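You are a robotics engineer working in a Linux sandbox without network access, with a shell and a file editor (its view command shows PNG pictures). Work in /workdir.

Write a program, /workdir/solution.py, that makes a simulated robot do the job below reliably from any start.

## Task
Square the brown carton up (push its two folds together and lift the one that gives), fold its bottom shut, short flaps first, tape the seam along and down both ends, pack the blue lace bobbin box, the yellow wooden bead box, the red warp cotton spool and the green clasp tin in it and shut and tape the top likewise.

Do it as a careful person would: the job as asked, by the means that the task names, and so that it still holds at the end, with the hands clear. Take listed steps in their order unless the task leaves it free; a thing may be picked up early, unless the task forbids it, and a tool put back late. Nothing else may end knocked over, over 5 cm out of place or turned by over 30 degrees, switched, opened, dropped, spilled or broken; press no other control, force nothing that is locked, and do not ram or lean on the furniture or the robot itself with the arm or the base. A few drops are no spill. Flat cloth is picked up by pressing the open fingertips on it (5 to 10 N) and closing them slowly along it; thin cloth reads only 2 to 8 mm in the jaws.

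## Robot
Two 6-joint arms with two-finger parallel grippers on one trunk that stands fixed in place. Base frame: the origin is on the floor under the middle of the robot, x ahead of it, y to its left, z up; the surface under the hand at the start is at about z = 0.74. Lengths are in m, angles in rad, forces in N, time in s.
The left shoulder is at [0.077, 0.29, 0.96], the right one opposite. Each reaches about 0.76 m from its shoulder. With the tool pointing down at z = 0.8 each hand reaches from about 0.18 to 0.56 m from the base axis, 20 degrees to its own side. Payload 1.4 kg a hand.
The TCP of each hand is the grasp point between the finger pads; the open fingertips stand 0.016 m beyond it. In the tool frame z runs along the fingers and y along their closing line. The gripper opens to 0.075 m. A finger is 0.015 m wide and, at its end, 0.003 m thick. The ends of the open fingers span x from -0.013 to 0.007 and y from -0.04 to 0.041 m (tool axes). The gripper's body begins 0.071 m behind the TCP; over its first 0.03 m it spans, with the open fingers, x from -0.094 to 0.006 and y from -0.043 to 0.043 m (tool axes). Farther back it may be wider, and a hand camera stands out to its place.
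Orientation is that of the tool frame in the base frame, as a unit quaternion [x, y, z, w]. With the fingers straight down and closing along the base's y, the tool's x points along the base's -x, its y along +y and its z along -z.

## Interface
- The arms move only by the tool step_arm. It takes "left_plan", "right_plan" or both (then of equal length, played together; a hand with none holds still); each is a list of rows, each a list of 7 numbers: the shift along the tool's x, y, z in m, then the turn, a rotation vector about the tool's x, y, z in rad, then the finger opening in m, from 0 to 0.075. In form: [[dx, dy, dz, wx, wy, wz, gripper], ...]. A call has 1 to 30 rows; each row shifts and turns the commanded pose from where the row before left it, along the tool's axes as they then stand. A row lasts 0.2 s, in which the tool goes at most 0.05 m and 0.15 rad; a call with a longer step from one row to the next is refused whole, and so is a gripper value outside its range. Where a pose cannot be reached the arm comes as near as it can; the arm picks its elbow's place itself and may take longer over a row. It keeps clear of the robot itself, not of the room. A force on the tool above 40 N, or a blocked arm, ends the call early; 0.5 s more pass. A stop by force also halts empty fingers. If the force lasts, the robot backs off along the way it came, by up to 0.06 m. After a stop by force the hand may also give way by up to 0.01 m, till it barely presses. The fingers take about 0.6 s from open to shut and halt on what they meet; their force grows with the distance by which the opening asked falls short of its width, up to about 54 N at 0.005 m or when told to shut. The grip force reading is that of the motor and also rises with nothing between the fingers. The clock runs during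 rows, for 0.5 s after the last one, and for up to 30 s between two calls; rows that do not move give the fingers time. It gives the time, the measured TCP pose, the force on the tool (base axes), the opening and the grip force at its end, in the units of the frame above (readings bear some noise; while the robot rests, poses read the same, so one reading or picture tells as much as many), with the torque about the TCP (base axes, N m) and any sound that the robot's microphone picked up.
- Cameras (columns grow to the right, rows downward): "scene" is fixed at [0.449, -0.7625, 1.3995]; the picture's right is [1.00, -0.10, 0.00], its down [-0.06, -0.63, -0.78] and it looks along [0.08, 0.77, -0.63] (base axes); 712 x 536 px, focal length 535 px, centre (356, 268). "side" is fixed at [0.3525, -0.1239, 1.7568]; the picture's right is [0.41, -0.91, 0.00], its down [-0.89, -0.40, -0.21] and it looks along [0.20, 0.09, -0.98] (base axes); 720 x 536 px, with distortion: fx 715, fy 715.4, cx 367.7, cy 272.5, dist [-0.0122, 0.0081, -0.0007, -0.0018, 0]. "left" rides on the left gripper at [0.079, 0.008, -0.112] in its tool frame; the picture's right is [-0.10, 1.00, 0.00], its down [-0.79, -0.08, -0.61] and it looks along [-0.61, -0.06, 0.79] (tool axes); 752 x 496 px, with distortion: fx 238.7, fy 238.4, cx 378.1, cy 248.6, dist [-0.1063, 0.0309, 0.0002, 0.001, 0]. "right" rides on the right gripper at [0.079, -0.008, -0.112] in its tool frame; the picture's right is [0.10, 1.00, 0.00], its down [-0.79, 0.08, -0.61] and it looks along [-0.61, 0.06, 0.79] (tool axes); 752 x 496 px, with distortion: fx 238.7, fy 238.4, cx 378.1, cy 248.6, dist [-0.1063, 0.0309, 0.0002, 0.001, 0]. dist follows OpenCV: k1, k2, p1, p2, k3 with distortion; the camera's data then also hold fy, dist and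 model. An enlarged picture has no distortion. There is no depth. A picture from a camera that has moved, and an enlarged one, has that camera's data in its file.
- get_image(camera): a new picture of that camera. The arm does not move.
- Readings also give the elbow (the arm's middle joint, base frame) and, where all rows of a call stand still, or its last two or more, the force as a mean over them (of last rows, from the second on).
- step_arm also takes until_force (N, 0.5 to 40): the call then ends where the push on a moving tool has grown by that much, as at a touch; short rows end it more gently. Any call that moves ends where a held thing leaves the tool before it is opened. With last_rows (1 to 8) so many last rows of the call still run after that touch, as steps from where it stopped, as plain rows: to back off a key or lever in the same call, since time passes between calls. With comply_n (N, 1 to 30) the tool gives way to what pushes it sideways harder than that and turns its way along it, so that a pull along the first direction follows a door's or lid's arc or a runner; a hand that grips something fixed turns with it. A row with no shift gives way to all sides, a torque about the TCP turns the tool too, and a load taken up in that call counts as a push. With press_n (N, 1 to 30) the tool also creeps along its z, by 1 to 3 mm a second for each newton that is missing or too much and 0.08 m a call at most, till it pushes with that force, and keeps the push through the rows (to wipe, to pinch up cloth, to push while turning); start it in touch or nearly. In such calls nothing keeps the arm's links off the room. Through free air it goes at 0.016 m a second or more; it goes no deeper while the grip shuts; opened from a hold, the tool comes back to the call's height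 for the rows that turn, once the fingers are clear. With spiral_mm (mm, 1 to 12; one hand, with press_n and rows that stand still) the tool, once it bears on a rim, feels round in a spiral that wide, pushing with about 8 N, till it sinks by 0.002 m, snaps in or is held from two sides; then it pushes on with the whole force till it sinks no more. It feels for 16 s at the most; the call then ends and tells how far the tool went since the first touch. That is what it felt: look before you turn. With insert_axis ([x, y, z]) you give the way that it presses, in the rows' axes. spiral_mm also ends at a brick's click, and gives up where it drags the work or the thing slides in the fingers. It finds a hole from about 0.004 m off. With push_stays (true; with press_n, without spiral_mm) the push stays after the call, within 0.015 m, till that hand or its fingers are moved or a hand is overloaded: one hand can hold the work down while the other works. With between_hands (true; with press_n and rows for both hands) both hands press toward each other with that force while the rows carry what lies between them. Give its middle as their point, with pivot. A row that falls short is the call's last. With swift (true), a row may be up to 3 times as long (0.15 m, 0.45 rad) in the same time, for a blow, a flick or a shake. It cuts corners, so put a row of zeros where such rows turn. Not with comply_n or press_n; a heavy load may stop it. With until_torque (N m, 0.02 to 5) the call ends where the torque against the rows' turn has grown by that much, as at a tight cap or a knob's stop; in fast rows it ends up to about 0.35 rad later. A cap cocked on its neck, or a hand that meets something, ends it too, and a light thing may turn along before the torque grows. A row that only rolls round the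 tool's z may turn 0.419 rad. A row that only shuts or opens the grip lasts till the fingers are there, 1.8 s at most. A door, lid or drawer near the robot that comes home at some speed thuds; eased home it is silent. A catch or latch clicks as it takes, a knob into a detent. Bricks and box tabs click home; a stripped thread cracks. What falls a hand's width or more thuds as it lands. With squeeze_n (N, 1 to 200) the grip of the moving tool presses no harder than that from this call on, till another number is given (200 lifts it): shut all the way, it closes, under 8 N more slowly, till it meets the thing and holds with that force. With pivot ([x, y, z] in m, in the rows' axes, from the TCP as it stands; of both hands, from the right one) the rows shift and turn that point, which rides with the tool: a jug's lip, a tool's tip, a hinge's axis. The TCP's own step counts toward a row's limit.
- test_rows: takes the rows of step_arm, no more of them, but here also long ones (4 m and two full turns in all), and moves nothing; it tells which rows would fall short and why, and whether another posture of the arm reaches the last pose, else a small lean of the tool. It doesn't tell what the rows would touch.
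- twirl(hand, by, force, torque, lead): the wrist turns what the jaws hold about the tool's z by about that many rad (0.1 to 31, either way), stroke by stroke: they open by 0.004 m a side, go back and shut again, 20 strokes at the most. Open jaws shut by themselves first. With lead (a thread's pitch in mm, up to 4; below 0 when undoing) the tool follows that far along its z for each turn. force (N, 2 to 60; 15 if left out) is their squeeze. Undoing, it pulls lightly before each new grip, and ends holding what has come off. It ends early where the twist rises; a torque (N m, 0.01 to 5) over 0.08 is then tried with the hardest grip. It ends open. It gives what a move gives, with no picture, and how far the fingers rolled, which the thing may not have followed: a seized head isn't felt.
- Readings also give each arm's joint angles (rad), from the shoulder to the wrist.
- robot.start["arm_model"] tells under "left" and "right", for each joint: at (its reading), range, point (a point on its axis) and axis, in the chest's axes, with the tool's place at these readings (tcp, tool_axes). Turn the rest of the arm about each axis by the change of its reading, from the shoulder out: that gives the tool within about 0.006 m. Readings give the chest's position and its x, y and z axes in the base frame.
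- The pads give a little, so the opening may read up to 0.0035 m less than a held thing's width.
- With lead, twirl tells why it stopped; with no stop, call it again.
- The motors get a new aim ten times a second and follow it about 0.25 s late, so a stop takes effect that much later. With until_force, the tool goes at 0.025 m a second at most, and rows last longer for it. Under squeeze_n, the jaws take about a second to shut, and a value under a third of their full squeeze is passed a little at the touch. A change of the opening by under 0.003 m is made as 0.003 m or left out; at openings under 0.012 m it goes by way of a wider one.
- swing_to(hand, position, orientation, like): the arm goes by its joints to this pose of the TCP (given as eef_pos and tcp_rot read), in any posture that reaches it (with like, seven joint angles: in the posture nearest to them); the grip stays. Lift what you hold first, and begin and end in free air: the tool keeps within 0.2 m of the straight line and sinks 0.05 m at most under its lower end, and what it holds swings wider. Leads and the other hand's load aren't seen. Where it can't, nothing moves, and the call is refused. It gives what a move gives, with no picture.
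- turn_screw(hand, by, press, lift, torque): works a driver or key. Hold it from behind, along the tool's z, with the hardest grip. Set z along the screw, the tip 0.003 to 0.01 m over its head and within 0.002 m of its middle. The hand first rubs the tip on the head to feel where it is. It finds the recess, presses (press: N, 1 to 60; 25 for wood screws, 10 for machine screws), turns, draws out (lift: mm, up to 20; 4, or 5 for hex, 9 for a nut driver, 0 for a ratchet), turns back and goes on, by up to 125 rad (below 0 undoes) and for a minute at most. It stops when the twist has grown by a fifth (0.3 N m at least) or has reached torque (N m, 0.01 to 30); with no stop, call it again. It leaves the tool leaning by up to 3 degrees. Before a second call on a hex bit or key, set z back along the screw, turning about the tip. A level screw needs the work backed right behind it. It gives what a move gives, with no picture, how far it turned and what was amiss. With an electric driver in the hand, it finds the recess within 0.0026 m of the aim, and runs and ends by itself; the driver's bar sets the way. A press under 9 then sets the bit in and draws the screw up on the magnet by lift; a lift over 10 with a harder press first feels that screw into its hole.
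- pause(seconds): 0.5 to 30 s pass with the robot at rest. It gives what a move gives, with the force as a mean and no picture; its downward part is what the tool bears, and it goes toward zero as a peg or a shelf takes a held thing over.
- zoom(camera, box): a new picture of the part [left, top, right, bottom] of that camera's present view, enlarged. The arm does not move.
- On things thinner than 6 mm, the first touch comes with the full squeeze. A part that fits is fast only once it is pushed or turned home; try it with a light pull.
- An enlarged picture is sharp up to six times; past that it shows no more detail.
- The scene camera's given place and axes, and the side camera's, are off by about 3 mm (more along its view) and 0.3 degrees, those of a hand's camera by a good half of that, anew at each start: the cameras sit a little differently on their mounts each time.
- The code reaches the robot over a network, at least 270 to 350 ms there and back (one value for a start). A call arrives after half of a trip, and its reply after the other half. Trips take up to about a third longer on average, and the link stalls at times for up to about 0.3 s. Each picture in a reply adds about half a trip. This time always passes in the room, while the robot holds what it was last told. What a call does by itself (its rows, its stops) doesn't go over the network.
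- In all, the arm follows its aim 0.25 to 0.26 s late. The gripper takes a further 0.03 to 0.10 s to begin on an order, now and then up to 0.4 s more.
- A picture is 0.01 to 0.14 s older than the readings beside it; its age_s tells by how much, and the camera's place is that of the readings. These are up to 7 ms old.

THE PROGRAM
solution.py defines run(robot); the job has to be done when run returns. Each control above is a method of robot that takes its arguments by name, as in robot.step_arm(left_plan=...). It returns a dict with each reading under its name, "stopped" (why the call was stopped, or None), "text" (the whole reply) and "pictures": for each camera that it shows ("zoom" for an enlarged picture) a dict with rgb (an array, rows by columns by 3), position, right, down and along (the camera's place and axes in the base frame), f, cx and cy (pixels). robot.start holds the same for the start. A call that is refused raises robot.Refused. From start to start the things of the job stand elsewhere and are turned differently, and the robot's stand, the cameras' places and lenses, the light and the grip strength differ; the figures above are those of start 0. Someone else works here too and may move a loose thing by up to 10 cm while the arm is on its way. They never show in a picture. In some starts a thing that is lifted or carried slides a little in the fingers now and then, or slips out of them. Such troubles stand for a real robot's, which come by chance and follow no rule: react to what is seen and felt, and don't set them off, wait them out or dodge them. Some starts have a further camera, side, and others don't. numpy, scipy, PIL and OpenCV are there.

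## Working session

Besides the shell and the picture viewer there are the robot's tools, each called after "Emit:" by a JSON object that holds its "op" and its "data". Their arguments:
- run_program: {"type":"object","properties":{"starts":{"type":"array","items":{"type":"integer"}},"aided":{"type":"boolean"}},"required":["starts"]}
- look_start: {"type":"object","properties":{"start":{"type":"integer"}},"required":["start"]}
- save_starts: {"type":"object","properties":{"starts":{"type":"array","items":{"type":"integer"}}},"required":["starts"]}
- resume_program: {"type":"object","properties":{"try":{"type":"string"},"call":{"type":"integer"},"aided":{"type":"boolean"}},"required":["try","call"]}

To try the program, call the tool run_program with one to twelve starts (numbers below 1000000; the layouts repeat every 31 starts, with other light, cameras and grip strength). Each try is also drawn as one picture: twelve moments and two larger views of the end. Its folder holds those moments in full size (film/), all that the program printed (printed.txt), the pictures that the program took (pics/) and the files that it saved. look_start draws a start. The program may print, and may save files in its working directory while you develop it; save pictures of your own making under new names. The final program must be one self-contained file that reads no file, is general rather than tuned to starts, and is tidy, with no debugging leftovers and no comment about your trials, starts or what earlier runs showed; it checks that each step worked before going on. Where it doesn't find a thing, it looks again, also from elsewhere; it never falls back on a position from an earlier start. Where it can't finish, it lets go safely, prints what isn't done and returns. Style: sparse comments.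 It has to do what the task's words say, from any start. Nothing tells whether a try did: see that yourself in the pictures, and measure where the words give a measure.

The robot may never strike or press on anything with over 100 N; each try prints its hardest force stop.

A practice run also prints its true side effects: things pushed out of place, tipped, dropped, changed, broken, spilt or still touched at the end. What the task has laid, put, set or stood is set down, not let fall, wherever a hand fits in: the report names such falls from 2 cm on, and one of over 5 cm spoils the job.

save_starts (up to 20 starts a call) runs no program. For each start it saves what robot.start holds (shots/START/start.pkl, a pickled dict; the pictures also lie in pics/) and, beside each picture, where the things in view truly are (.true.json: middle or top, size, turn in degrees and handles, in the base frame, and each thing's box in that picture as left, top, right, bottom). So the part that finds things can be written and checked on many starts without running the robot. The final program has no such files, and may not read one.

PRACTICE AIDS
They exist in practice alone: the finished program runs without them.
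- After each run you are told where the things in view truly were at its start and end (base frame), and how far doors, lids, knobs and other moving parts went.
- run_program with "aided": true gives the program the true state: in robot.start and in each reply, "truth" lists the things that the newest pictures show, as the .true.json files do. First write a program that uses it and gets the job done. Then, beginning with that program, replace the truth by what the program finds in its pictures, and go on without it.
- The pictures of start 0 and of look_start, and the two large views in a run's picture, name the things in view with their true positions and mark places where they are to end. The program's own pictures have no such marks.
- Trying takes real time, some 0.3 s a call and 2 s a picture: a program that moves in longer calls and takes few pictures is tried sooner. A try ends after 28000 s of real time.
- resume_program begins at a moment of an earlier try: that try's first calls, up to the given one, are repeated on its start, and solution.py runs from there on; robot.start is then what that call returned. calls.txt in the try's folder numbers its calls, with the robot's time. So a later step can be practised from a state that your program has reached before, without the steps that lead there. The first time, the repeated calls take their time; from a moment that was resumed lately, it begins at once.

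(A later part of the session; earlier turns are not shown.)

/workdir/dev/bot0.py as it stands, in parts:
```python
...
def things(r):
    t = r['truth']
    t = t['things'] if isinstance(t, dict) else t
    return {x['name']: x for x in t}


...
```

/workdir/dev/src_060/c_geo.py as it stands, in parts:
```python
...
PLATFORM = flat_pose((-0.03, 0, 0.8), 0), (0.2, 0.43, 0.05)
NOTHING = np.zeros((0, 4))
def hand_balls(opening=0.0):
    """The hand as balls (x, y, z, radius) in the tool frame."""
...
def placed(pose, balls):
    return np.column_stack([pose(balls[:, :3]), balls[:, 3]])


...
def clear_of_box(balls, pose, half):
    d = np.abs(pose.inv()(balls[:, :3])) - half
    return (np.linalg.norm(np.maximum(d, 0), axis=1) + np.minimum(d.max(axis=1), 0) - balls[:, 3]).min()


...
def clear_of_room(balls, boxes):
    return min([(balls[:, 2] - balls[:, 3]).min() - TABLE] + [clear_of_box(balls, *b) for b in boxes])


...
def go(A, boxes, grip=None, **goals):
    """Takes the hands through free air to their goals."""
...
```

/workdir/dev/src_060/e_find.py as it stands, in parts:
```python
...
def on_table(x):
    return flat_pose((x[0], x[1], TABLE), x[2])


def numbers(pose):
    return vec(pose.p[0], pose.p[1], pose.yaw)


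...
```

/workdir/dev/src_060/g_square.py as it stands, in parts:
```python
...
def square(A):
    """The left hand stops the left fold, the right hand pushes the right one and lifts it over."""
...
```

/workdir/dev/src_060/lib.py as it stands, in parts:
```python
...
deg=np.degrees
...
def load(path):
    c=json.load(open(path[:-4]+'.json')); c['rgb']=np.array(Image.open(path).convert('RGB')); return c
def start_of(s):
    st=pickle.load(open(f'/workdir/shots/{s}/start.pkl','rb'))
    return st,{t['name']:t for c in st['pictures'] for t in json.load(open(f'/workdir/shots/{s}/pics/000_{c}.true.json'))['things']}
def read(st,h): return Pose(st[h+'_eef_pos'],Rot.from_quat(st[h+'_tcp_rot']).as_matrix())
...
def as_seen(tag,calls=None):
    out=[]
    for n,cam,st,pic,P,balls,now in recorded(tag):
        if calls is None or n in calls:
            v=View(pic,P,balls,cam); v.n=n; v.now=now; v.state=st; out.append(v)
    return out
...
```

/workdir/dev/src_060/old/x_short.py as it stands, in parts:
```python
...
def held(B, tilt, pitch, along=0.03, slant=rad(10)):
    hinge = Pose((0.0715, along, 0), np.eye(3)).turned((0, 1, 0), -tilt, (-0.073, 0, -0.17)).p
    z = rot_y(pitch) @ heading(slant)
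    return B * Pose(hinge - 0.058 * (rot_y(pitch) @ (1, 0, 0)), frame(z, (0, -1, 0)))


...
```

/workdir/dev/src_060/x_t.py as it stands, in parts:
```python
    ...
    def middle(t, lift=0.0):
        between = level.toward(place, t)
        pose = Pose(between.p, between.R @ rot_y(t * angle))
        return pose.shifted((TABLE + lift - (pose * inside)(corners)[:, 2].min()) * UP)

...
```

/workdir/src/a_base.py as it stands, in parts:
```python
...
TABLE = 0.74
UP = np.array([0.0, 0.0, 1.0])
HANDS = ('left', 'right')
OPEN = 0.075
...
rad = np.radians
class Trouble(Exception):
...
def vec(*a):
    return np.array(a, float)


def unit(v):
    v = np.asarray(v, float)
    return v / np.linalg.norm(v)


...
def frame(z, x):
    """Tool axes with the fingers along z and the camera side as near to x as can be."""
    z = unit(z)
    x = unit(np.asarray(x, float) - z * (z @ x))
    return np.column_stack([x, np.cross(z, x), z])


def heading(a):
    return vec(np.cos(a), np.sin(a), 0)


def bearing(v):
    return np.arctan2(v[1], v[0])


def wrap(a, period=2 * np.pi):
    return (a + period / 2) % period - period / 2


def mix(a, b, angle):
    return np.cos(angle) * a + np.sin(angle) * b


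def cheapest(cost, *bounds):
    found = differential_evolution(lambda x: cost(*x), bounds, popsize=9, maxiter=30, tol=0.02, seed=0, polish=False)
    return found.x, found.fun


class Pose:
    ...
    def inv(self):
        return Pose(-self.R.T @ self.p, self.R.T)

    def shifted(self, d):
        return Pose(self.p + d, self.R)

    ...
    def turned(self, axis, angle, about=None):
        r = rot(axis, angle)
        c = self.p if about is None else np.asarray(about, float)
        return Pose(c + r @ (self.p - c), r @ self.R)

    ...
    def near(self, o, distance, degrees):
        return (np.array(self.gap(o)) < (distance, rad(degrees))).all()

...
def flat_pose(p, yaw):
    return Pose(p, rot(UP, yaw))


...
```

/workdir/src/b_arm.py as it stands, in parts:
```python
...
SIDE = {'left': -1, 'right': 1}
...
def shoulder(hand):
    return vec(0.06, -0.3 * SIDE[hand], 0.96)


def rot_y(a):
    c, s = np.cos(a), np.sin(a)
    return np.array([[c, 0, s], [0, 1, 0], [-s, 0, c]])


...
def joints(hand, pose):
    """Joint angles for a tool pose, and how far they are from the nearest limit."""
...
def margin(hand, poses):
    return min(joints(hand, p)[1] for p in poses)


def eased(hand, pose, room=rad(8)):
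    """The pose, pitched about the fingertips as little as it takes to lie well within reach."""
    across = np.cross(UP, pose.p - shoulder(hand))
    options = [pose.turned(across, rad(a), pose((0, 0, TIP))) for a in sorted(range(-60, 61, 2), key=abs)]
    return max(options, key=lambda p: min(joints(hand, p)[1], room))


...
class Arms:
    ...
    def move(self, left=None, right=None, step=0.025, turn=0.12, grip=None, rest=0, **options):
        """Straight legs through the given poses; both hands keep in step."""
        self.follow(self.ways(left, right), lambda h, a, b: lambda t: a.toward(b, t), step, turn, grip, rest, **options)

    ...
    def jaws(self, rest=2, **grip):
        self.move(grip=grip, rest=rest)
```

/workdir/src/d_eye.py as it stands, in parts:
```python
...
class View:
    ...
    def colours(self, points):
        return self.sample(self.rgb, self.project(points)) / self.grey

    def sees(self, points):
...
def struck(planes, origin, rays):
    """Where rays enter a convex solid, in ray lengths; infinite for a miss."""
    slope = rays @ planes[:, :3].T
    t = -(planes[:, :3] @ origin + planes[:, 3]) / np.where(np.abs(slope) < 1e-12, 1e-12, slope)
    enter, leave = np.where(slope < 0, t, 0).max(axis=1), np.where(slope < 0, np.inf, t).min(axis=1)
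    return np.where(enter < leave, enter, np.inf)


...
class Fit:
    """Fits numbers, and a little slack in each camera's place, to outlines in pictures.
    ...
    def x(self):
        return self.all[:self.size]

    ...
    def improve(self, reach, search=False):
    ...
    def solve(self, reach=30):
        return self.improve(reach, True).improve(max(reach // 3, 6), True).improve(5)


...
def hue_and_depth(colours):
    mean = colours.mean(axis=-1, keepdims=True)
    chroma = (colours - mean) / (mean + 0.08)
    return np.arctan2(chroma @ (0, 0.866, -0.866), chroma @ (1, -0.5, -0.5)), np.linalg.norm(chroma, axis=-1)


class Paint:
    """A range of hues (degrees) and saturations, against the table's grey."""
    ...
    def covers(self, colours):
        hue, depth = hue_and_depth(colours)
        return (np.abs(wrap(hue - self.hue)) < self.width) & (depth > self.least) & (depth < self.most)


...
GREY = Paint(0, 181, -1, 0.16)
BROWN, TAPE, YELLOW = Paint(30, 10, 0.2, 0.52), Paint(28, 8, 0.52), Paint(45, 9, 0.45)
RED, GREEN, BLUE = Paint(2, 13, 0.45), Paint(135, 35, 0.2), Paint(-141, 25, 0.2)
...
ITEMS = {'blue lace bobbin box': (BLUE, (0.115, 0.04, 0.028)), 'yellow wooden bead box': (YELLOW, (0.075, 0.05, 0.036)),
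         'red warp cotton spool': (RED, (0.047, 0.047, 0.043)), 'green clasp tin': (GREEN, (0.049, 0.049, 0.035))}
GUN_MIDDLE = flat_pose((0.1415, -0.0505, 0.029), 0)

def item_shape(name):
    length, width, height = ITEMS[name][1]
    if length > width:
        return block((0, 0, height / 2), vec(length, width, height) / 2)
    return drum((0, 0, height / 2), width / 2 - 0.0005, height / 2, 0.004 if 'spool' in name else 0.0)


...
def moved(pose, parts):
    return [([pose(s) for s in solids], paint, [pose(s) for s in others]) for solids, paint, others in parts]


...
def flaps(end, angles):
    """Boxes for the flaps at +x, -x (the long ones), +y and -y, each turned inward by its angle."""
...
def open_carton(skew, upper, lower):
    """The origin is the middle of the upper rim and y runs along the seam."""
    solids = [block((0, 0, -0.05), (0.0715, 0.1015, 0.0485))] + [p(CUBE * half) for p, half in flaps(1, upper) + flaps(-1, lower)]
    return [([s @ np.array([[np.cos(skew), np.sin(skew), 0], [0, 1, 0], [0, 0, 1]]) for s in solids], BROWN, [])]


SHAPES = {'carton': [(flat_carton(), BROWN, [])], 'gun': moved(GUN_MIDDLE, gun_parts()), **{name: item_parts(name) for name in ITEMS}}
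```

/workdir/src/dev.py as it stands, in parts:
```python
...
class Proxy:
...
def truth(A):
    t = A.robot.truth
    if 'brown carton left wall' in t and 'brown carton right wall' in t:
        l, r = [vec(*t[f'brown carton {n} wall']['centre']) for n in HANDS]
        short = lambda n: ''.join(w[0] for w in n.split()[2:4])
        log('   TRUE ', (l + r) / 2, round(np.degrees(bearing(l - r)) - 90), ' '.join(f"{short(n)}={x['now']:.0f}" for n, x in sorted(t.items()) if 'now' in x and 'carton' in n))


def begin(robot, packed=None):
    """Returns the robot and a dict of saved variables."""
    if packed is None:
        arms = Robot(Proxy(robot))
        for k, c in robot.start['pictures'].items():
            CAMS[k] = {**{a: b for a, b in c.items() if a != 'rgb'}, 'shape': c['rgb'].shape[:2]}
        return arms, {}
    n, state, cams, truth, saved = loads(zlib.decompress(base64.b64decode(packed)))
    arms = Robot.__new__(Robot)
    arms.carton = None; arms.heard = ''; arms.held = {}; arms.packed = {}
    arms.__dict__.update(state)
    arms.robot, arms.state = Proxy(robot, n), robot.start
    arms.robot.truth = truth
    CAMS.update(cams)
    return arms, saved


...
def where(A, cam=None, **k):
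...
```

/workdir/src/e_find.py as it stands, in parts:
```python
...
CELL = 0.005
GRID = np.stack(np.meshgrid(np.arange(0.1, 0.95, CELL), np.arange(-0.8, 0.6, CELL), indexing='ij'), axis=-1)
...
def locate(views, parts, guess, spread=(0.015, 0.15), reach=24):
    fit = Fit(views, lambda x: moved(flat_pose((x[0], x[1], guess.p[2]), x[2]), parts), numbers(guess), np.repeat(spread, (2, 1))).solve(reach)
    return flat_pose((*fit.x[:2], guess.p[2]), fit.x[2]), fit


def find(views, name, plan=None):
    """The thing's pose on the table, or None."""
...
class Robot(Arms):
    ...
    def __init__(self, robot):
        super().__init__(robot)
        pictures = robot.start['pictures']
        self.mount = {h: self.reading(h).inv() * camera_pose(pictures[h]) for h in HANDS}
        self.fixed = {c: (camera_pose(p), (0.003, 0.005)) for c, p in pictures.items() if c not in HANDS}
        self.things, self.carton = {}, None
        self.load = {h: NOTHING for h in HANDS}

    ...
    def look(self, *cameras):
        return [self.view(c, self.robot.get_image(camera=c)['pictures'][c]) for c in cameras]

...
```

```bash
cd /workdir/src && cat > f_carton.py <<'E'


# ---------------------------------------------------------------- watching the carton

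class Carton:
    """The opened carton: its pose, its skew and the angles of the flaps at both ends."""

    def __init__(self, pose, skew=0.0, upper=(0, 0, 0, 0), lower=(0, 0, 0, 0)):
        self.pose, self.skew, self.upper, self.lower = pose, skew, np.array(upper, float), np.array(lower, float)
        self.middle = pose((0, 0, -0.05))
        self.place = on_table((*self.middle[:2], bearing(pose.R[:, 1]) - np.pi / 2))
        self.tilt = np.arctan2(self.place.R[:, 0] @ pose.R[:, 2], pose.R[2, 2])
        self.support = 0.0

    def parts(self):
        return moved(self.pose, open_carton(self.skew, self.upper, self.lower))

    def bounds(self):
        return bounds(self.pose, open_carton(self.skew, self.upper, self.lower))

    def panels(self):
        """Boxes for the walls and the upper flaps."""
        walls = [(flat_pose((0, 0, -0.05), 0).shifted(s * vec(*at, 0)), vec(*half, 0.05)) for s in (1, -1)
                 for at, half in (((0.07, 0), (0.0015, 0.1)), ((0, 0.1), (0.07, 0.0015)))]
        return [(self.pose * pose, half) for pose, half in walls + flaps(1, self.upper)]

    def resting(self, place, tilt):
        """This carton on the table, its middle over the place, rolled about the seam's direction."""
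        pose = place * Pose((0, 0, 0), rot_y(tilt)) * flat_pose((0, 0, 0.05), 0)
        lowest = pose(np.vstack(open_carton(self.skew, self.upper, self.lower)[0][0]))[:, 2].min()
        return Carton(pose.shifted((TABLE - lowest) * UP), self.skew, self.upper, self.lower)

    def fitted(self, views, loose=0.06, spread=(0.012, 0.012, 0.08, 0.04)):
        def carton(x):
            return Carton(self.pose.turned(UP, x[2], self.middle).shifted((x[0], x[1], 0)), x[3], x[4:8], x[8:])
        fit = Fit(views, lambda x: carton(x).parts(), np.r_[0, 0, 0, self.skew, self.upper, self.lower],
                  np.r_[spread, loose * np.ones(4), np.where(self.lower > 1, 1e-4, 0.04)]).solve()
        found = carton(fit.x)
        found.support = fit.support
        log('   carton', numbers(found.place), np.degrees([found.place.yaw, found.tilt, found.skew, *found.upper, *found.lower]).round(),
            round(fit.support, 2), [(v.name, int(h), int(c)) for v, h, c in zip(views, fit.hits[:, 0], fit.counts[:, 0])])
        return found

    def sought(self, views):
        """This carton where its bulk best covers what is brown in the views."""
        points = np.dstack([GRID[::3, ::3], np.full(GRID[::3, ::3].shape[:2], TABLE + 0.08)]).reshape(-1, 3)
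        points = points[np.linalg.norm(points - self.middle, axis=1) < 0.42]
        seen = [points[v.sees(points)] for v in views]
        brown = [np.where(CARD.covers(v.colours(p)), 1, -1) for v, p in zip(views, seen)]
        planes = np.unique(ConvexHull(self.place.inv()(np.vstack(self.parts()[0][0]))).equations.round(3), axis=0)

        def cost(*x):
            back = on_table(x).inv()
            return -sum(b[np.isfinite(struck(planes, back(v.pose.p), (p - v.pose.p) @ back.R.T))].sum() for v, p, b in zip(views, seen, brown))
        here = numbers(self.place)
        return self.resting(on_table(cheapest(cost, *zip(here - (0.16, 0.16, 1), here + (0.16, 0.16, 1)))[0]), self.tilt)

    def flap_angles(self, views, *others):
        """For each upper flap, its supposed angle, unless one of the others fits the outlines clearly better."""
        def score(upper):
            fit = Fit(views, lambda x: Carton(self.pose, self.skew, x, self.lower).parts(), upper, (0.1,) * 4).improve(12).improve(5)
            return fit.hits.sum() - 0.45 * fit.counts.sum(), fit.x
        most, upper = score(self.upper)
        for k in range(4):
            for angle in rad(others):
                if abs(angle - upper[k]) > 0.3:
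                    found, angles = score(np.where(np.arange(4) == k, angle, upper))
                    log('   flap', k, np.degrees(angles).round(), round(found - most))
                    if found > most + 10:
                        most, upper = found, angles
        return upper

    def taped(self, views):
        """How much deeper the colour is along the seam than beside it: on top, and down both ends."""
        def contrast(points, normal):
            found = []
            for v in views:
                lines = [self.pose(vec(*points) + (x, 0, 0)) for x in (-0.048, -0.011, 0.011, 0.048)]
                seen = np.all([v.sees(line) for line in lines], axis=0)
                facing = unit(v.pose.p - lines[1].mean(axis=0)) @ self.pose.R @ normal
                if facing > 0.2 and seen.sum() > 3:
                    depth = np.array([hue_and_depth(v.colours(line[seen]))[1] for line in lines])
                    found.append(np.percentile(depth[1:3].mean(axis=0) - depth[::3].min(axis=0), 25))
                    log('   strip', normal, v.name, round(facing, 2), seen.sum(), depth.mean(axis=1).round(2), round(found[-1], 2))
            return max(found, default=np.nan)
        top = contrast([(0, y, 0.002) for y in np.linspace(-0.085, 0.085, 12)], UP)
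        return vec(top, *[contrast([(0, s * 0.1015, z) for z in np.linspace(-0.04, -0.01, 8)], vec(0, s, 0)) for s in (1, -1)])


def watching(hand, target, distance=0.25, lean=rad(38), aside=0.0):
    out = heading(bearing(target - shoulder(hand)) + aside)
    R = frame(mix(-UP, out, lean), -out)
    return eased(hand, Pose(target - R @ (-0.01, 0, distance), R))


def bounds(pose, parts):
    corners = np.vstack([s for solids, _, _ in parts for s in solids])
    return Pose(pose((corners.min(axis=0) + corners.max(axis=0)) / 2), pose.R), np.ptp(corners, axis=0) / 2


def room(A, *without):
    """Boxes that the hands keep clear of."""
    boxes = [PLATFORM] + [bounds(pose, SHAPES[name]) for name, pose in A.things.items() if name not in without]
    return boxes + ([A.carton.bounds()] if A.carton and 'carton' not in without else [])


def look_all(A):
    return A.look(*HANDS, *A.fixed)


def step_back(A, target, aside=0.0):
    go(A, room(A), left=watching('left', target, 0.28, rad(48), rad(-20) + aside), right=watching('right', target, aside=rad(8) + aside),
       grip={h: OPEN for h in HANDS})
    return look_all(A)


def inspect(A, loose=0.06):
    """Steps back from the opened carton and measures it; searches for it if it is not as supposed."""
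    guesses, views = [A.carton] + A.doubts, []
    for aside in 0, rad(25), rad(-20):
        views += step_back(A, A.carton.middle, aside)
        found = max((g.fitted(views, loose) for g in guesses), key=lambda c: c.support)
        if found.support < 0.62:
            others = [g.sought(views).fitted(views, loose).fitted(views, loose) for g in guesses]
            found = max(others + [found], key=lambda c: c.support)
        if found.support > 0.55:
            A.carton, A.doubts = found, []
            truth(A)
            return views
    raise Trouble('the carton is not seen clearly')


def approach(A, grip, **poses):
    """Brings the hands near the opened carton, and makes sure that it is still there."""
    go(A, room(A), grip, **poses)
    found = A.carton.fitted(look_all(A))
    if found.support < 0.35 or not found.place.near(A.carton.place, 0.015, 8):
        raise Trouble('the carton has moved')
E
python3 - <<'E'
def sub(f,a,b,n=1):
    s=open(f).read(); assert a in s,(f,a); open(f,'w').write(s.replace(a,b) if n==0 else s.replace(a,b,n))
sub('d_eye.py',"BROWN, TAPE, YELLOW = Paint(30, 10, 0.2, 0.52), Paint(28, 8, 0.52), Paint(45, 9, 0.45)","BROWN, TAPE, CARD, YELLOW = Paint(30, 10, 0.2, 0.52), Paint(28, 8, 0.52), Paint(30, 12, 0.2), Paint(45, 9, 0.45)")
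sub('e_find.py',"        self.things, self.carton = {}, None\n","        self.things, self.packed, self.carton, self.doubts = {}, {}, None, []\n")
sub('dev.py',"arms.packed = {}","arms.packed = {}; arms.doubts = []")
sub('dev.py',"    arms.robot, arms.state = Proxy(robot, n), robot.start\n","    arms.robot, arms.state = Proxy(robot, n), robot.start\n    if arms.carton: c = arms.carton; arms.carton = Carton(c.pose, c.skew, c.upper, c.lower)\n")
E
cat > /tmp/a.py <<'E'
exec(open('/workdir/src/lib.py').read())
import time
log=print
base=Carton(flat_pose((0.4265,-0.1468,0.91),rad(41)),rad(-3),rad([87,87,95,95]))
V=as_seen('058')
pick=lambda V,a:[v for v in V if a<=v.n<a+4]
print(base.taped(pick(V,137)))
t=time.time(); print(deg(base.flap_angles(pick(V,137),5,30)),time.time()-t)
b2=Carton(base.pose,base.skew,rad([5,87,5,95])); print(deg(b2.flap_angles(pick(V,137),5,90)))
c=Carton(base.pose*Pose((0,0,-0.1),rot_y(np.pi)),rad(3),(0,0,0,0),rad([87,87,95,95]))
print(c.tilt,c.resting(c.place,0).pose.p)
for tag,n,place in ('058',166,(0.44,-0.1,0)),('058',180,(0.44,-0.1,0)),('057',149,(0.44,-0.1,0)),('057',164,(0.44,-0.1,0)):
    W=pick(as_seen(tag),n); print('==',tag,n)
    for tilt in np.pi,-np.pi/2,0:
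        t=time.time(); g=c.resting(on_table(place),tilt).sought(W); print(numbers(g.place),time.time()-t); g.fitted(W).fitted(W); print(time.time()-t)
E
python3 /tmp/a.py 2>&1 | cut -c1-200
```

```text
   strip [0. 0. 1.] left 0.37 12 [0.38 0.55 0.54 0.38] 0.11
   strip [0. 0. 1.] right 0.54 12 [0.37 0.72 0.72 0.38] 0.35
   strip [0. 0. 1.] scene 0.87 12 [0.37 0.71 0.71 0.38] 0.32
   strip [0. 0. 1.] side 0.91 12 [0.37 0.69 0.7  0.38] 0.32
   strip [0. 1. 0.] left 0.71 8 [0.34 0.82 0.82 0.36] 0.47
   strip [0. 1. 0.] side 0.26 8 [0.33 0.56 0.5  0.33] 0.19
   strip [ 0. -1.  0.] scene 0.39 8 [0.4  0.68 0.68 0.39] 0.27
[0.3486 0.4743 0.2739]
   flap 0 [ 6. 83. 94. 94.] -42
   flap 0 [30. 83. 94. 94.] -48
   flap 1 [86.  5. 94. 94.] -66
   flap 1 [86. 32. 95. 94.] -66
   flap 2 [83. 83. 16. 94.] -52
   flap 2 [84. 83. 35. 94.] -22
   flap 3 [85. 82. 94.  4.] -66
   flap 3 [83. 81. 94. 33.] -19
[85.7719 85.0205 94.5773 94.4626] 0.639012336730957
   flap 0 [84. 83. 21. 94.] 33
   flap 1 [84.  5. 33. 94.] -40
   flap 2 [85. 84. 90. 94.] 46
   flap 3 [84. 81. 89.  5.] -62
[84.7673 83.8955 89.704  93.8425]
3.141592653589793 [ 0.4265 -0.1468  0.8452]
== 058 166
[ 0.328  -0.1189  0.0123] 0.38228321075439453
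   carton [ 0.3286 -0.1187 -0.0165] [ -1. 180.   1.   0.  -0.   0.   4.  87.  87.  95.  95.] 0.46 [('left', 50, 135), ('right', 54, 141), ('scene', 73, 157), ('side', 93, 155)]
   carton [ 0.3284 -0.1188 -0.0184] [ -1. 180.   1.   0.  -0.   0.   5.  87.  87.  95.  95.] 0.46 [('left', 50, 135), ('right', 55, 142), ('scene', 74, 157), ('side', 94, 155)]
0.7627930641174316
[ 0.3758 -0.1181 -0.0336] 0.6911897659301758
   carton [ 0.374 -0.116 -0.017] [ -1. -90.   2.  -2.  -2.  -3.   0.  87.  87.  95.  95.] 0.69 [('left', 114, 162), ('right', 119, 183), ('scene', 100, 135), ('side', 80, 116)]
   carton [ 0.374  -0.116  -0.0162] [ -1. -90.   2.  -2.  -3.  -3.   0.  87.  87.  95.  95.] 0.68 [('left', 115, 163), ('right', 119, 183), ('scene', 100, 135), ('side', 78, 116)]
1.0780565738677979
[ 0.3241 -0.1193 -0.1241] 0.4629538059234619
   carton [ 0.3263 -0.1195 -0.0248] [-1.  0.  0.  4. -0.  4.  1. 87. 87. 95. 95.] 0.5 [('left', 68, 147), ('right', 62, 141), ('scene', 87, 161), ('side', 95, 163)]
   carton [ 0.3268 -0.1199 -0.0206] [-1.  0.  0.  6.  0.  5.  2. 87. 87. 95. 95.] 0.5 [('left', 65, 151), ('right', 63, 143), ('scene', 88, 160), ('side', 93, 160)]
0.8732688426971436
== 058 180
[ 0.3145 -0.1285 -0.03  ] 0.473635196685791
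   carton [ 0.309  -0.1317 -0.1191] [ -7. 180.   1.  -1.  -2.   1.   3.  87.  87.  95.  95.] 0.44 [('left', 47, 128), ('right', 57, 139), ('scene', 62, 141), ('side', 85, 151)]
   carton [ 0.3084 -0.1318 -0.123 ] [ -7. 180.   1.  -1.  -3.   1.   3.  87.  87.  95.  95.] 0.45 [('left', 46, 128), ('right', 58, 139), ('scene', 62, 140), ('side', 86, 152)]
0.8638021945953369
[ 0.3575 -0.1293 -0.0959] 0.7344555854797363
   carton [ 0.3555 -0.13   -0.1078] [ -6. -90.   2.  -2.  -2.  -3.   0.  87.  87.  95.  95.] 0.68 [('left', 110, 152), ('right', 115, 188), ('scene', 106, 141), ('side', 80, 115)]
   carton [ 0.3554 -0.1301 -0.1071] [ -6. -90.   2.  -2.  -3.  -3.   0.  87.  87.  95.  95.] 0.68 [('left', 110, 152), ('right', 115, 188), ('scene', 106, 138), ('side', 80, 115)]
1.1186332702636719
[ 0.3026 -0.1286 -0.14  ] 0.4536600112915039
   carton [ 0.3072 -0.1313 -0.1202] [-7.  0. -0.  6. -1.  3.  2. 87. 87. 95. 95.] 0.49 [('left', 65, 146), ('right', 55, 153), ('scene', 77, 138), ('side', 98, 157)]
   carton [ 0.3076 -0.1312 -0.1157] [-7.  0. -1.  7. -1.  3.  2. 87. 87. 95. 95.] 0.49 [('left', 67, 149), ('right', 54, 151), ('scene', 77, 139), ('side', 97, 157)]
0.854090690612793
== 057 149
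[ 0.4441 -0.1532  0.7163] 0.599785327911377
   carton [ 0.4428 -0.1546  0.7271] [ 42. 180.   2.  -1.  -1.  -1.  -1.  87.  87.  95.  95.] 0.78 [('left', 121, 155), ('right', 92, 143), ('scene', 169, 204), ('side', 170, 202)]
   carton [ 0.4428 -0.1547  0.7272] [ 42. 180.   2.  -1.  -1.  -1.  -1.  87.  87.  95.  95.] 0.77 [('left', 121, 155), ('right', 92, 143), ('scene', 168, 204), ('side', 170, 202)]
1.033888816833496
[ 0.4785 -0.1391  0.5969] 0.4145033359527588
   carton [ 0.4635 -0.1316  0.7147] [ 41. -90.   8.  -1.   7.  -1.   1.  87.  87.  95.  95.] 0.4 [('left', 45, 149), ('right', 77, 161), ('scene', 73, 140), ('side', 44, 135)]
   carton [ 0.4615 -0.1325  0.7177] [ 41. -90.   9.  -2.  10.  -2.   3.  87.  87.  95.  95.] 0.4 [('left', 43, 147), ('right', 74, 159), ('scene', 75, 138), ('side', 44, 135)]
0.8184165954589844
[ 0.4407 -0.1516  0.749 ] 0.5234837532043457
   carton [ 0.441  -0.1538  0.7256] [42.  0. -2. -1. -1. -2. -1. 87. 87. 95. 95.] 0.77 [('left', 148, 178), ('right', 103, 163), ('scene', 128, 156), ('side', 143, 176)]
   carton [ 0.4412 -0.154   0.726 ] [42.  0. -2. -1. -1. -2. -1. 87. 87. 95. 95.] 0.76 [('left', 148, 180), ('right', 103, 164), ('scene', 128, 156), ('side', 140, 177)]
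0.9284582138061523
== 057 164
[ 0.4502 -0.1759  0.3549] 0.44622159004211426
   carton [ 0.4427 -0.1762  0.522 ] [ 30. 180.   0.  -0.   0.  11.   6.  87.  87.  95.  95.] 0.5 [('left', 36, 142), ('right', 60, 142), ('scene', 107, 203), ('side', 138, 194)]
   carton [ 0.4421 -0.1756  0.5219] [ 30. 180.  -0.  -0.   0.  13.   7.  87.  87.  95.  95.] 0.51 [('left', 36, 143), ('right', 59, 141), ('scene', 109, 203), ('side', 160, 213)]
0.8948674201965332
[ 0.4821 -0.1544  0.5414] 0.6218302249908447
   carton [ 0.4815 -0.1557  0.531 ] [ 30. -90.   2.  -1.  -0.  -0.  -1.  87.  87.  95.  95.] 0.77 [('left', 125, 154), ('right', 98, 162), ('scene', 139, 166), ('side', 118, 136)]
   carton [ 0.4814 -0.1557  0.5304] [ 30. -90.   2.  -1.  -0.  -0.  -1.  87.  87.  95.  95.] 0.76 [('left', 125, 154), ('right', 98, 162), ('scene', 137, 167), ('side', 118, 136)]
1.0113799571990967
[ 0.4503 -0.1741  0.3836] 0.5537464618682861
   carton [ 0.4424 -0.179   0.5207] [ 30.   0.   2. -14.  -3.   6.   2.  87.  87.  95.  95.] 0.53 [('left', 63, 174), ('right', 88, 171), ('scene', 108, 163), ('side', 96, 156)]
   carton [ 0.442  -0.1798  0.5223] [ 30.   0.   2. -16.  -2.   8.   3.  87.  87.  95.  95.] 0.55 [('left', 63, 164), ('right', 86, 168), ('scene', 115, 163), ('side', 97, 157)]
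0.9855403900146484
```

```bash
cd /workdir/src && cat > f_things.py <<'E'


# ---------------------------------------------------------------- loose things

def seek(A, name):
    """Looks for a thing around its last place, then all over the table."""
    last = [A.things.pop(name).p] if name in A.things else []
    for target in last + [vec(0.48, y, TABLE) for y in (0.18, -0.45, -0.1)]:
        aims = {h: target if abs(target[1] - shoulder(h)[1]) < 0.5 else vec(0.45, -0.1 * SIDE[h], TABLE) for h in HANDS}
        go(A, room(A), **{h: watching(h, aims[h] + 0.06 * UP, 0.24, rad(35), rad(-12)) for h in HANDS if h not in A.held})
        pose = find(look_all(A), name)
        if pose:
            A.things[name] = pose
            return
    raise Trouble(f'the {name} is nowhere to be seen')


def spot(A, name, *cameras):
    """Measures a thing's place anew; tells whether it is about where it was."""
    before = A.things[name]
    pose, fit = locate(A.look(*cameras), SHAPES[name], before, (0.012, 1e-3 if name in ROUND else 0.15))
    log('   spot', name, numbers(before), numbers(pose), round(fit.support, 2), int(fit.hits.sum()), true_of(A, name))
    if fit.support > 0.4:
        A.things[name] = pose
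    else:
        seek(A, name)
    return fit.support > 0.4 and pose.near(before, 0.014, 12)


def take(A, hand, name, width, plan):
    """plan() gives the pose for the grip and the opening for the approach, from where the thing now lies."""
    for _ in range(5):
        pose, opening = plan()
        grip = A.things[name].inv() * pose
        go(A, room(A), {hand: opening}, **{hand: eased(hand, pose.back(0.075), rad(3))})
        if spot(A, name, hand):
            break
    else:
        raise Trouble(f'the {name} does not stay in one place')
    pose = A.things[name] * grip
    A.move(**{hand: pose.back(0.035)})
    error = np.clip(A.read(hand).p - A.cmd[hand].p, -0.006, 0.006)
    A.move(**{hand: pose.shifted(-0.7 * error)}, step=0.015, rest=1)
    A.jaws(**{hand: 0})
    if not -0.008 < A.opening(hand) - width < 0.018:
        raise Trouble(f'the fingers missed the {name}')
    A.held[hand] = name, width, pose, opening
    return pose


def set_down(A, hand, pose):
    opening = A.held[hand][3]
    A.move(**{hand: pose.shifted(0.012 * UP)})
    A.move(**{hand: pose.shifted(-0.001 * UP)}, step=0.007, rest=1)
    del A.held[hand]
    A.load[hand] = NOTHING
    A.jaws(**{hand: opening})
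    A.move(**{hand: eased(hand, pose.back(0.075), rad(3))})


def outline_points(name, pose):
    centre, half = bounds(pose, SHAPES[name])
    grid = np.mgrid[-1:1:9j, -1:1:5j, 0:1].reshape(3, -1).T
    return np.column_stack([centre(grid * half)[:, :2], np.full(len(grid), TABLE + 0.005), np.zeros(len(grid))])


def free_place(A, name, wish, gap, taken=()):
    """The place nearest to the wish where a thing lies on the table, that far from all else."""
    boxes = room(A, name) + list(taken)
    for shift in sorted(np.mgrid[-0.24:0.25:0.015, -0.24:0.25:0.015, 0:1].reshape(3, -1).T, key=np.linalg.norm):
        points = outline_points(name, wish.shifted(shift))
        cells = np.rint((points[:, :2] - GRID[0, 0]) / CELL).astype(int)
        inland = ndimage.map_coordinates(A.table, cells.T, order=0)
        if np.percentile(inland, 15) > 0.012 and min(clear_of_box(points, *b) for b in boxes) > gap:
            return wish.shifted(shift)
    raise Trouble(f'the table has no room for the {name}')


def hardship(hand, pose, opening, boxes):
    """Zero for a pose well within reach and clear of everything, one at the limit of either."""
    clear = clear_of_room(placed(pose, hand_balls(opening)), boxes)
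    return max(0, 1 - joints(hand, pose)[1] / rad(9)) ** 2 + max(0, 1 - clear / 0.006) ** 2


def item_grip(name, pitch, depth, along=0.0):
    R = frame(mix(-UP, heading(0), pitch), -heading(0))
    return Pose(vec(along, 0, ITEMS[name][1][2] - depth) + R @ (0.003, 0, -0.008), R)


def plan_shift(A, hand, name, goal, aligned):
    """The easiest way to move an item; a box that lies awkwardly far out is taken askew."""
    _, width, height = ITEMS[name][1]
    boxes = room(A, name)

    def way(spin, pitch, side, askew, opening, depth, swing):
        start = A.things[name].turned(UP, spin if name in ROUND else np.pi * round(spin / np.pi))
        grip, pad, end = item_grip(name, pitch, depth), start((0, 0, height - depth)), goal.turned(UP, swing)
        return start, (start * grip).turned(start.R[:, 0], side, pad).turned(UP, askew, pad), end, end * grip

    def cost(spin, pitch, side, askew, opening, depth, swing):
        start, pick, _, put = way(spin, pitch, side, askew, opening, depth, swing)
        wishes = pitch / 1.2, side / 0.3, askew / 0.4, (0.018 - depth) / 0.02, aligned * (name not in ROUND) * wrap(swing, np.pi) / 0.6
        return np.square(wishes).sum() + 3 * (hardship(hand, pick, opening, boxes + [bounds(start, SHAPES[name])]) + hardship(hand, put, opening, boxes))

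    loose = name not in ROUND
    x, price = cheapest(cost, (-np.pi, np.pi), (-0.5, 1.05), (-0.4 * loose, 0.4 * loose), (-0.55 * loose, 0.55 * loose),
                        (width + 0.012, min(OPEN, width + 0.03)), (0.008, 0.02), (-np.pi, np.pi))
    log('   plan', hand, name, np.degrees(x[[1, 2, 3, 6]]).round(), x[4:6], round(price, 2))
    return price, *way(*x)[1:], x[4]


def shift_item(A, name, goal, aligned=False):
    length, width, height = ITEMS[name][1]
    hand = min(HANDS, key=lambda h: plan_shift(A, h, name, goal, aligned)[0] + 0.3 * SIDE[h])
    rest(A, HANDS[1 - HANDS.index(hand)])
    end = put = None

    def plan():
        nonlocal end, put
        _, pick, end, put, opening = plan_shift(A, hand, name, goal, aligned)
        return pick, opening

    pick = take(A, hand, name, width, plan)
    A.load[hand] = item_balls(name, put.inv() * end)
    A.move(**{hand: eased(hand, pick.shifted(0.065 * UP), rad(3))})
    go(A, room(A, name), **{hand: eased(hand, put.shifted(0.065 * UP), rad(3))})
    set_down(A, hand, put)
    A.things[name] = end
    spot(A, name, hand)


def item_balls(name, pose):
    length, width, height = ITEMS[name][1]
    return placed(pose, np.array([(x, 0, height / 2, 0.55 * width) for x in np.linspace(-0.5, 0.5, 3) * (length - width)]))


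def rest(A, hand):
    """Takes a hand to its own side."""
    pose = watching(hand, vec(0.47, -0.24 * SIDE[hand], TABLE), 0.26, rad(25))
    if not A.cmd[hand].near(pose, 0.02, 10):
        go(A, room(A), **{hand: pose})
E
python3 - <<'E'
def sub(f,a,b,n=1):
    s=open(f).read(); assert a in s,(f,a); open(f,'w').write(s.replace(a,b) if n==0 else s.replace(a,b,n))
sub('d_eye.py',"GUN_MIDDLE =","ROUND = [name for name, (_, size) in ITEMS.items() if size[0] == size[1]]\nGUN_MIDDLE =")
sub('d_eye.py',"    if length > width:\n","    if name not in ROUND:\n")
open('dev.py','a').write('''

def true_of(A, name):
    t = A.robot.now.get({'gun': 'red tape gun'}.get(name, name))
    return t and (t['centre'], t.get('yaw'), t.get('tilt'))
''')
open('lib.py','a').write('''
def true_of(*a): pass
def truth(*a): pass
''')
E
cat > /tmp/a.py <<'E'
exec(open('/workdir/src/lib.py').read())
import time
class B: pass
for s in range(0,31):
    st,T=start_of(s); A=B(); A.carton=None
    A.things={n:on_table((*T[n]['centre'][:2],rad(T[n].get('yaw',0)))) for n in ITEMS if n in T}
    for n in list(A.things):
        log=lambda *a:None
        t=time.time(); goal=on_table((0.41,0.04,rad(5)))
        keep=A.things; A.things={k:p for k,p in keep.items() if k==n or np.linalg.norm(p.p-goal.p)>0.15}
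        out=[]; log=lambda *a:out.append(a)
        r=plan_shift(A,'left',n,goal,True)
        if r[0]>0.7:
            print(s,*out[-1][1:],'margin',deg(margin('left',[r[1]])).round(),deg(margin('left',[r[3]])).round(),'clear',clear_of_room(placed(r[1],hand_balls(r[4])),room(A,n)).round(4),round(time.time()-t,1),'right',round(plan_shift(A,'right',n,goal,True)[0],2))
        A.things=keep
E
time python3 /tmp/a.py 2>&1 | cut -c1-200
```

```text
0 left green clasp tin [57.  0.  0. 13.] [0.0703 0.008 ] 5.77 margin -2.0 36.0 clear 0.0047 0.7 right 0.52
1 left yellow wooden bead box [51.  8. 12. -1.] [0.072  0.0133] 1.12 margin 9.0 50.0 clear 0.0061 0.8 right 1.3
3 left yellow wooden bead box [ 57. -18. -23.   0.] [0.0748 0.0082] 3.54 margin 7.0 45.0 clear 0.0044 0.9 right 6.67
4 left blue lace bobbin box [ 52.   6.  17. -11.] [0.0642 0.0082] 1.73 margin 10.0 45.0 clear 0.0047 0.9 right 3.72
7 left yellow wooden bead box [  2. -16.   6.   1.] [0.0691 0.0132] 1.02 margin 8.0 29.0 clear 0.0057 0.7 right 2.04
12 left blue lace bobbin box [ 52.  -7. -21.  -8.] [0.0641 0.0087] 2.67 margin 5.0 46.0 clear 0.004 0.9 right 0.73
13 left blue lace bobbin box [ 54. -12. -10.  -7.] [0.0539 0.0081] 3.87 margin 3.0 46.0 clear 0.0027 1.0 right 218.88
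real	1m40.244s
user	1m39.607s
sys	0m0.128s
```

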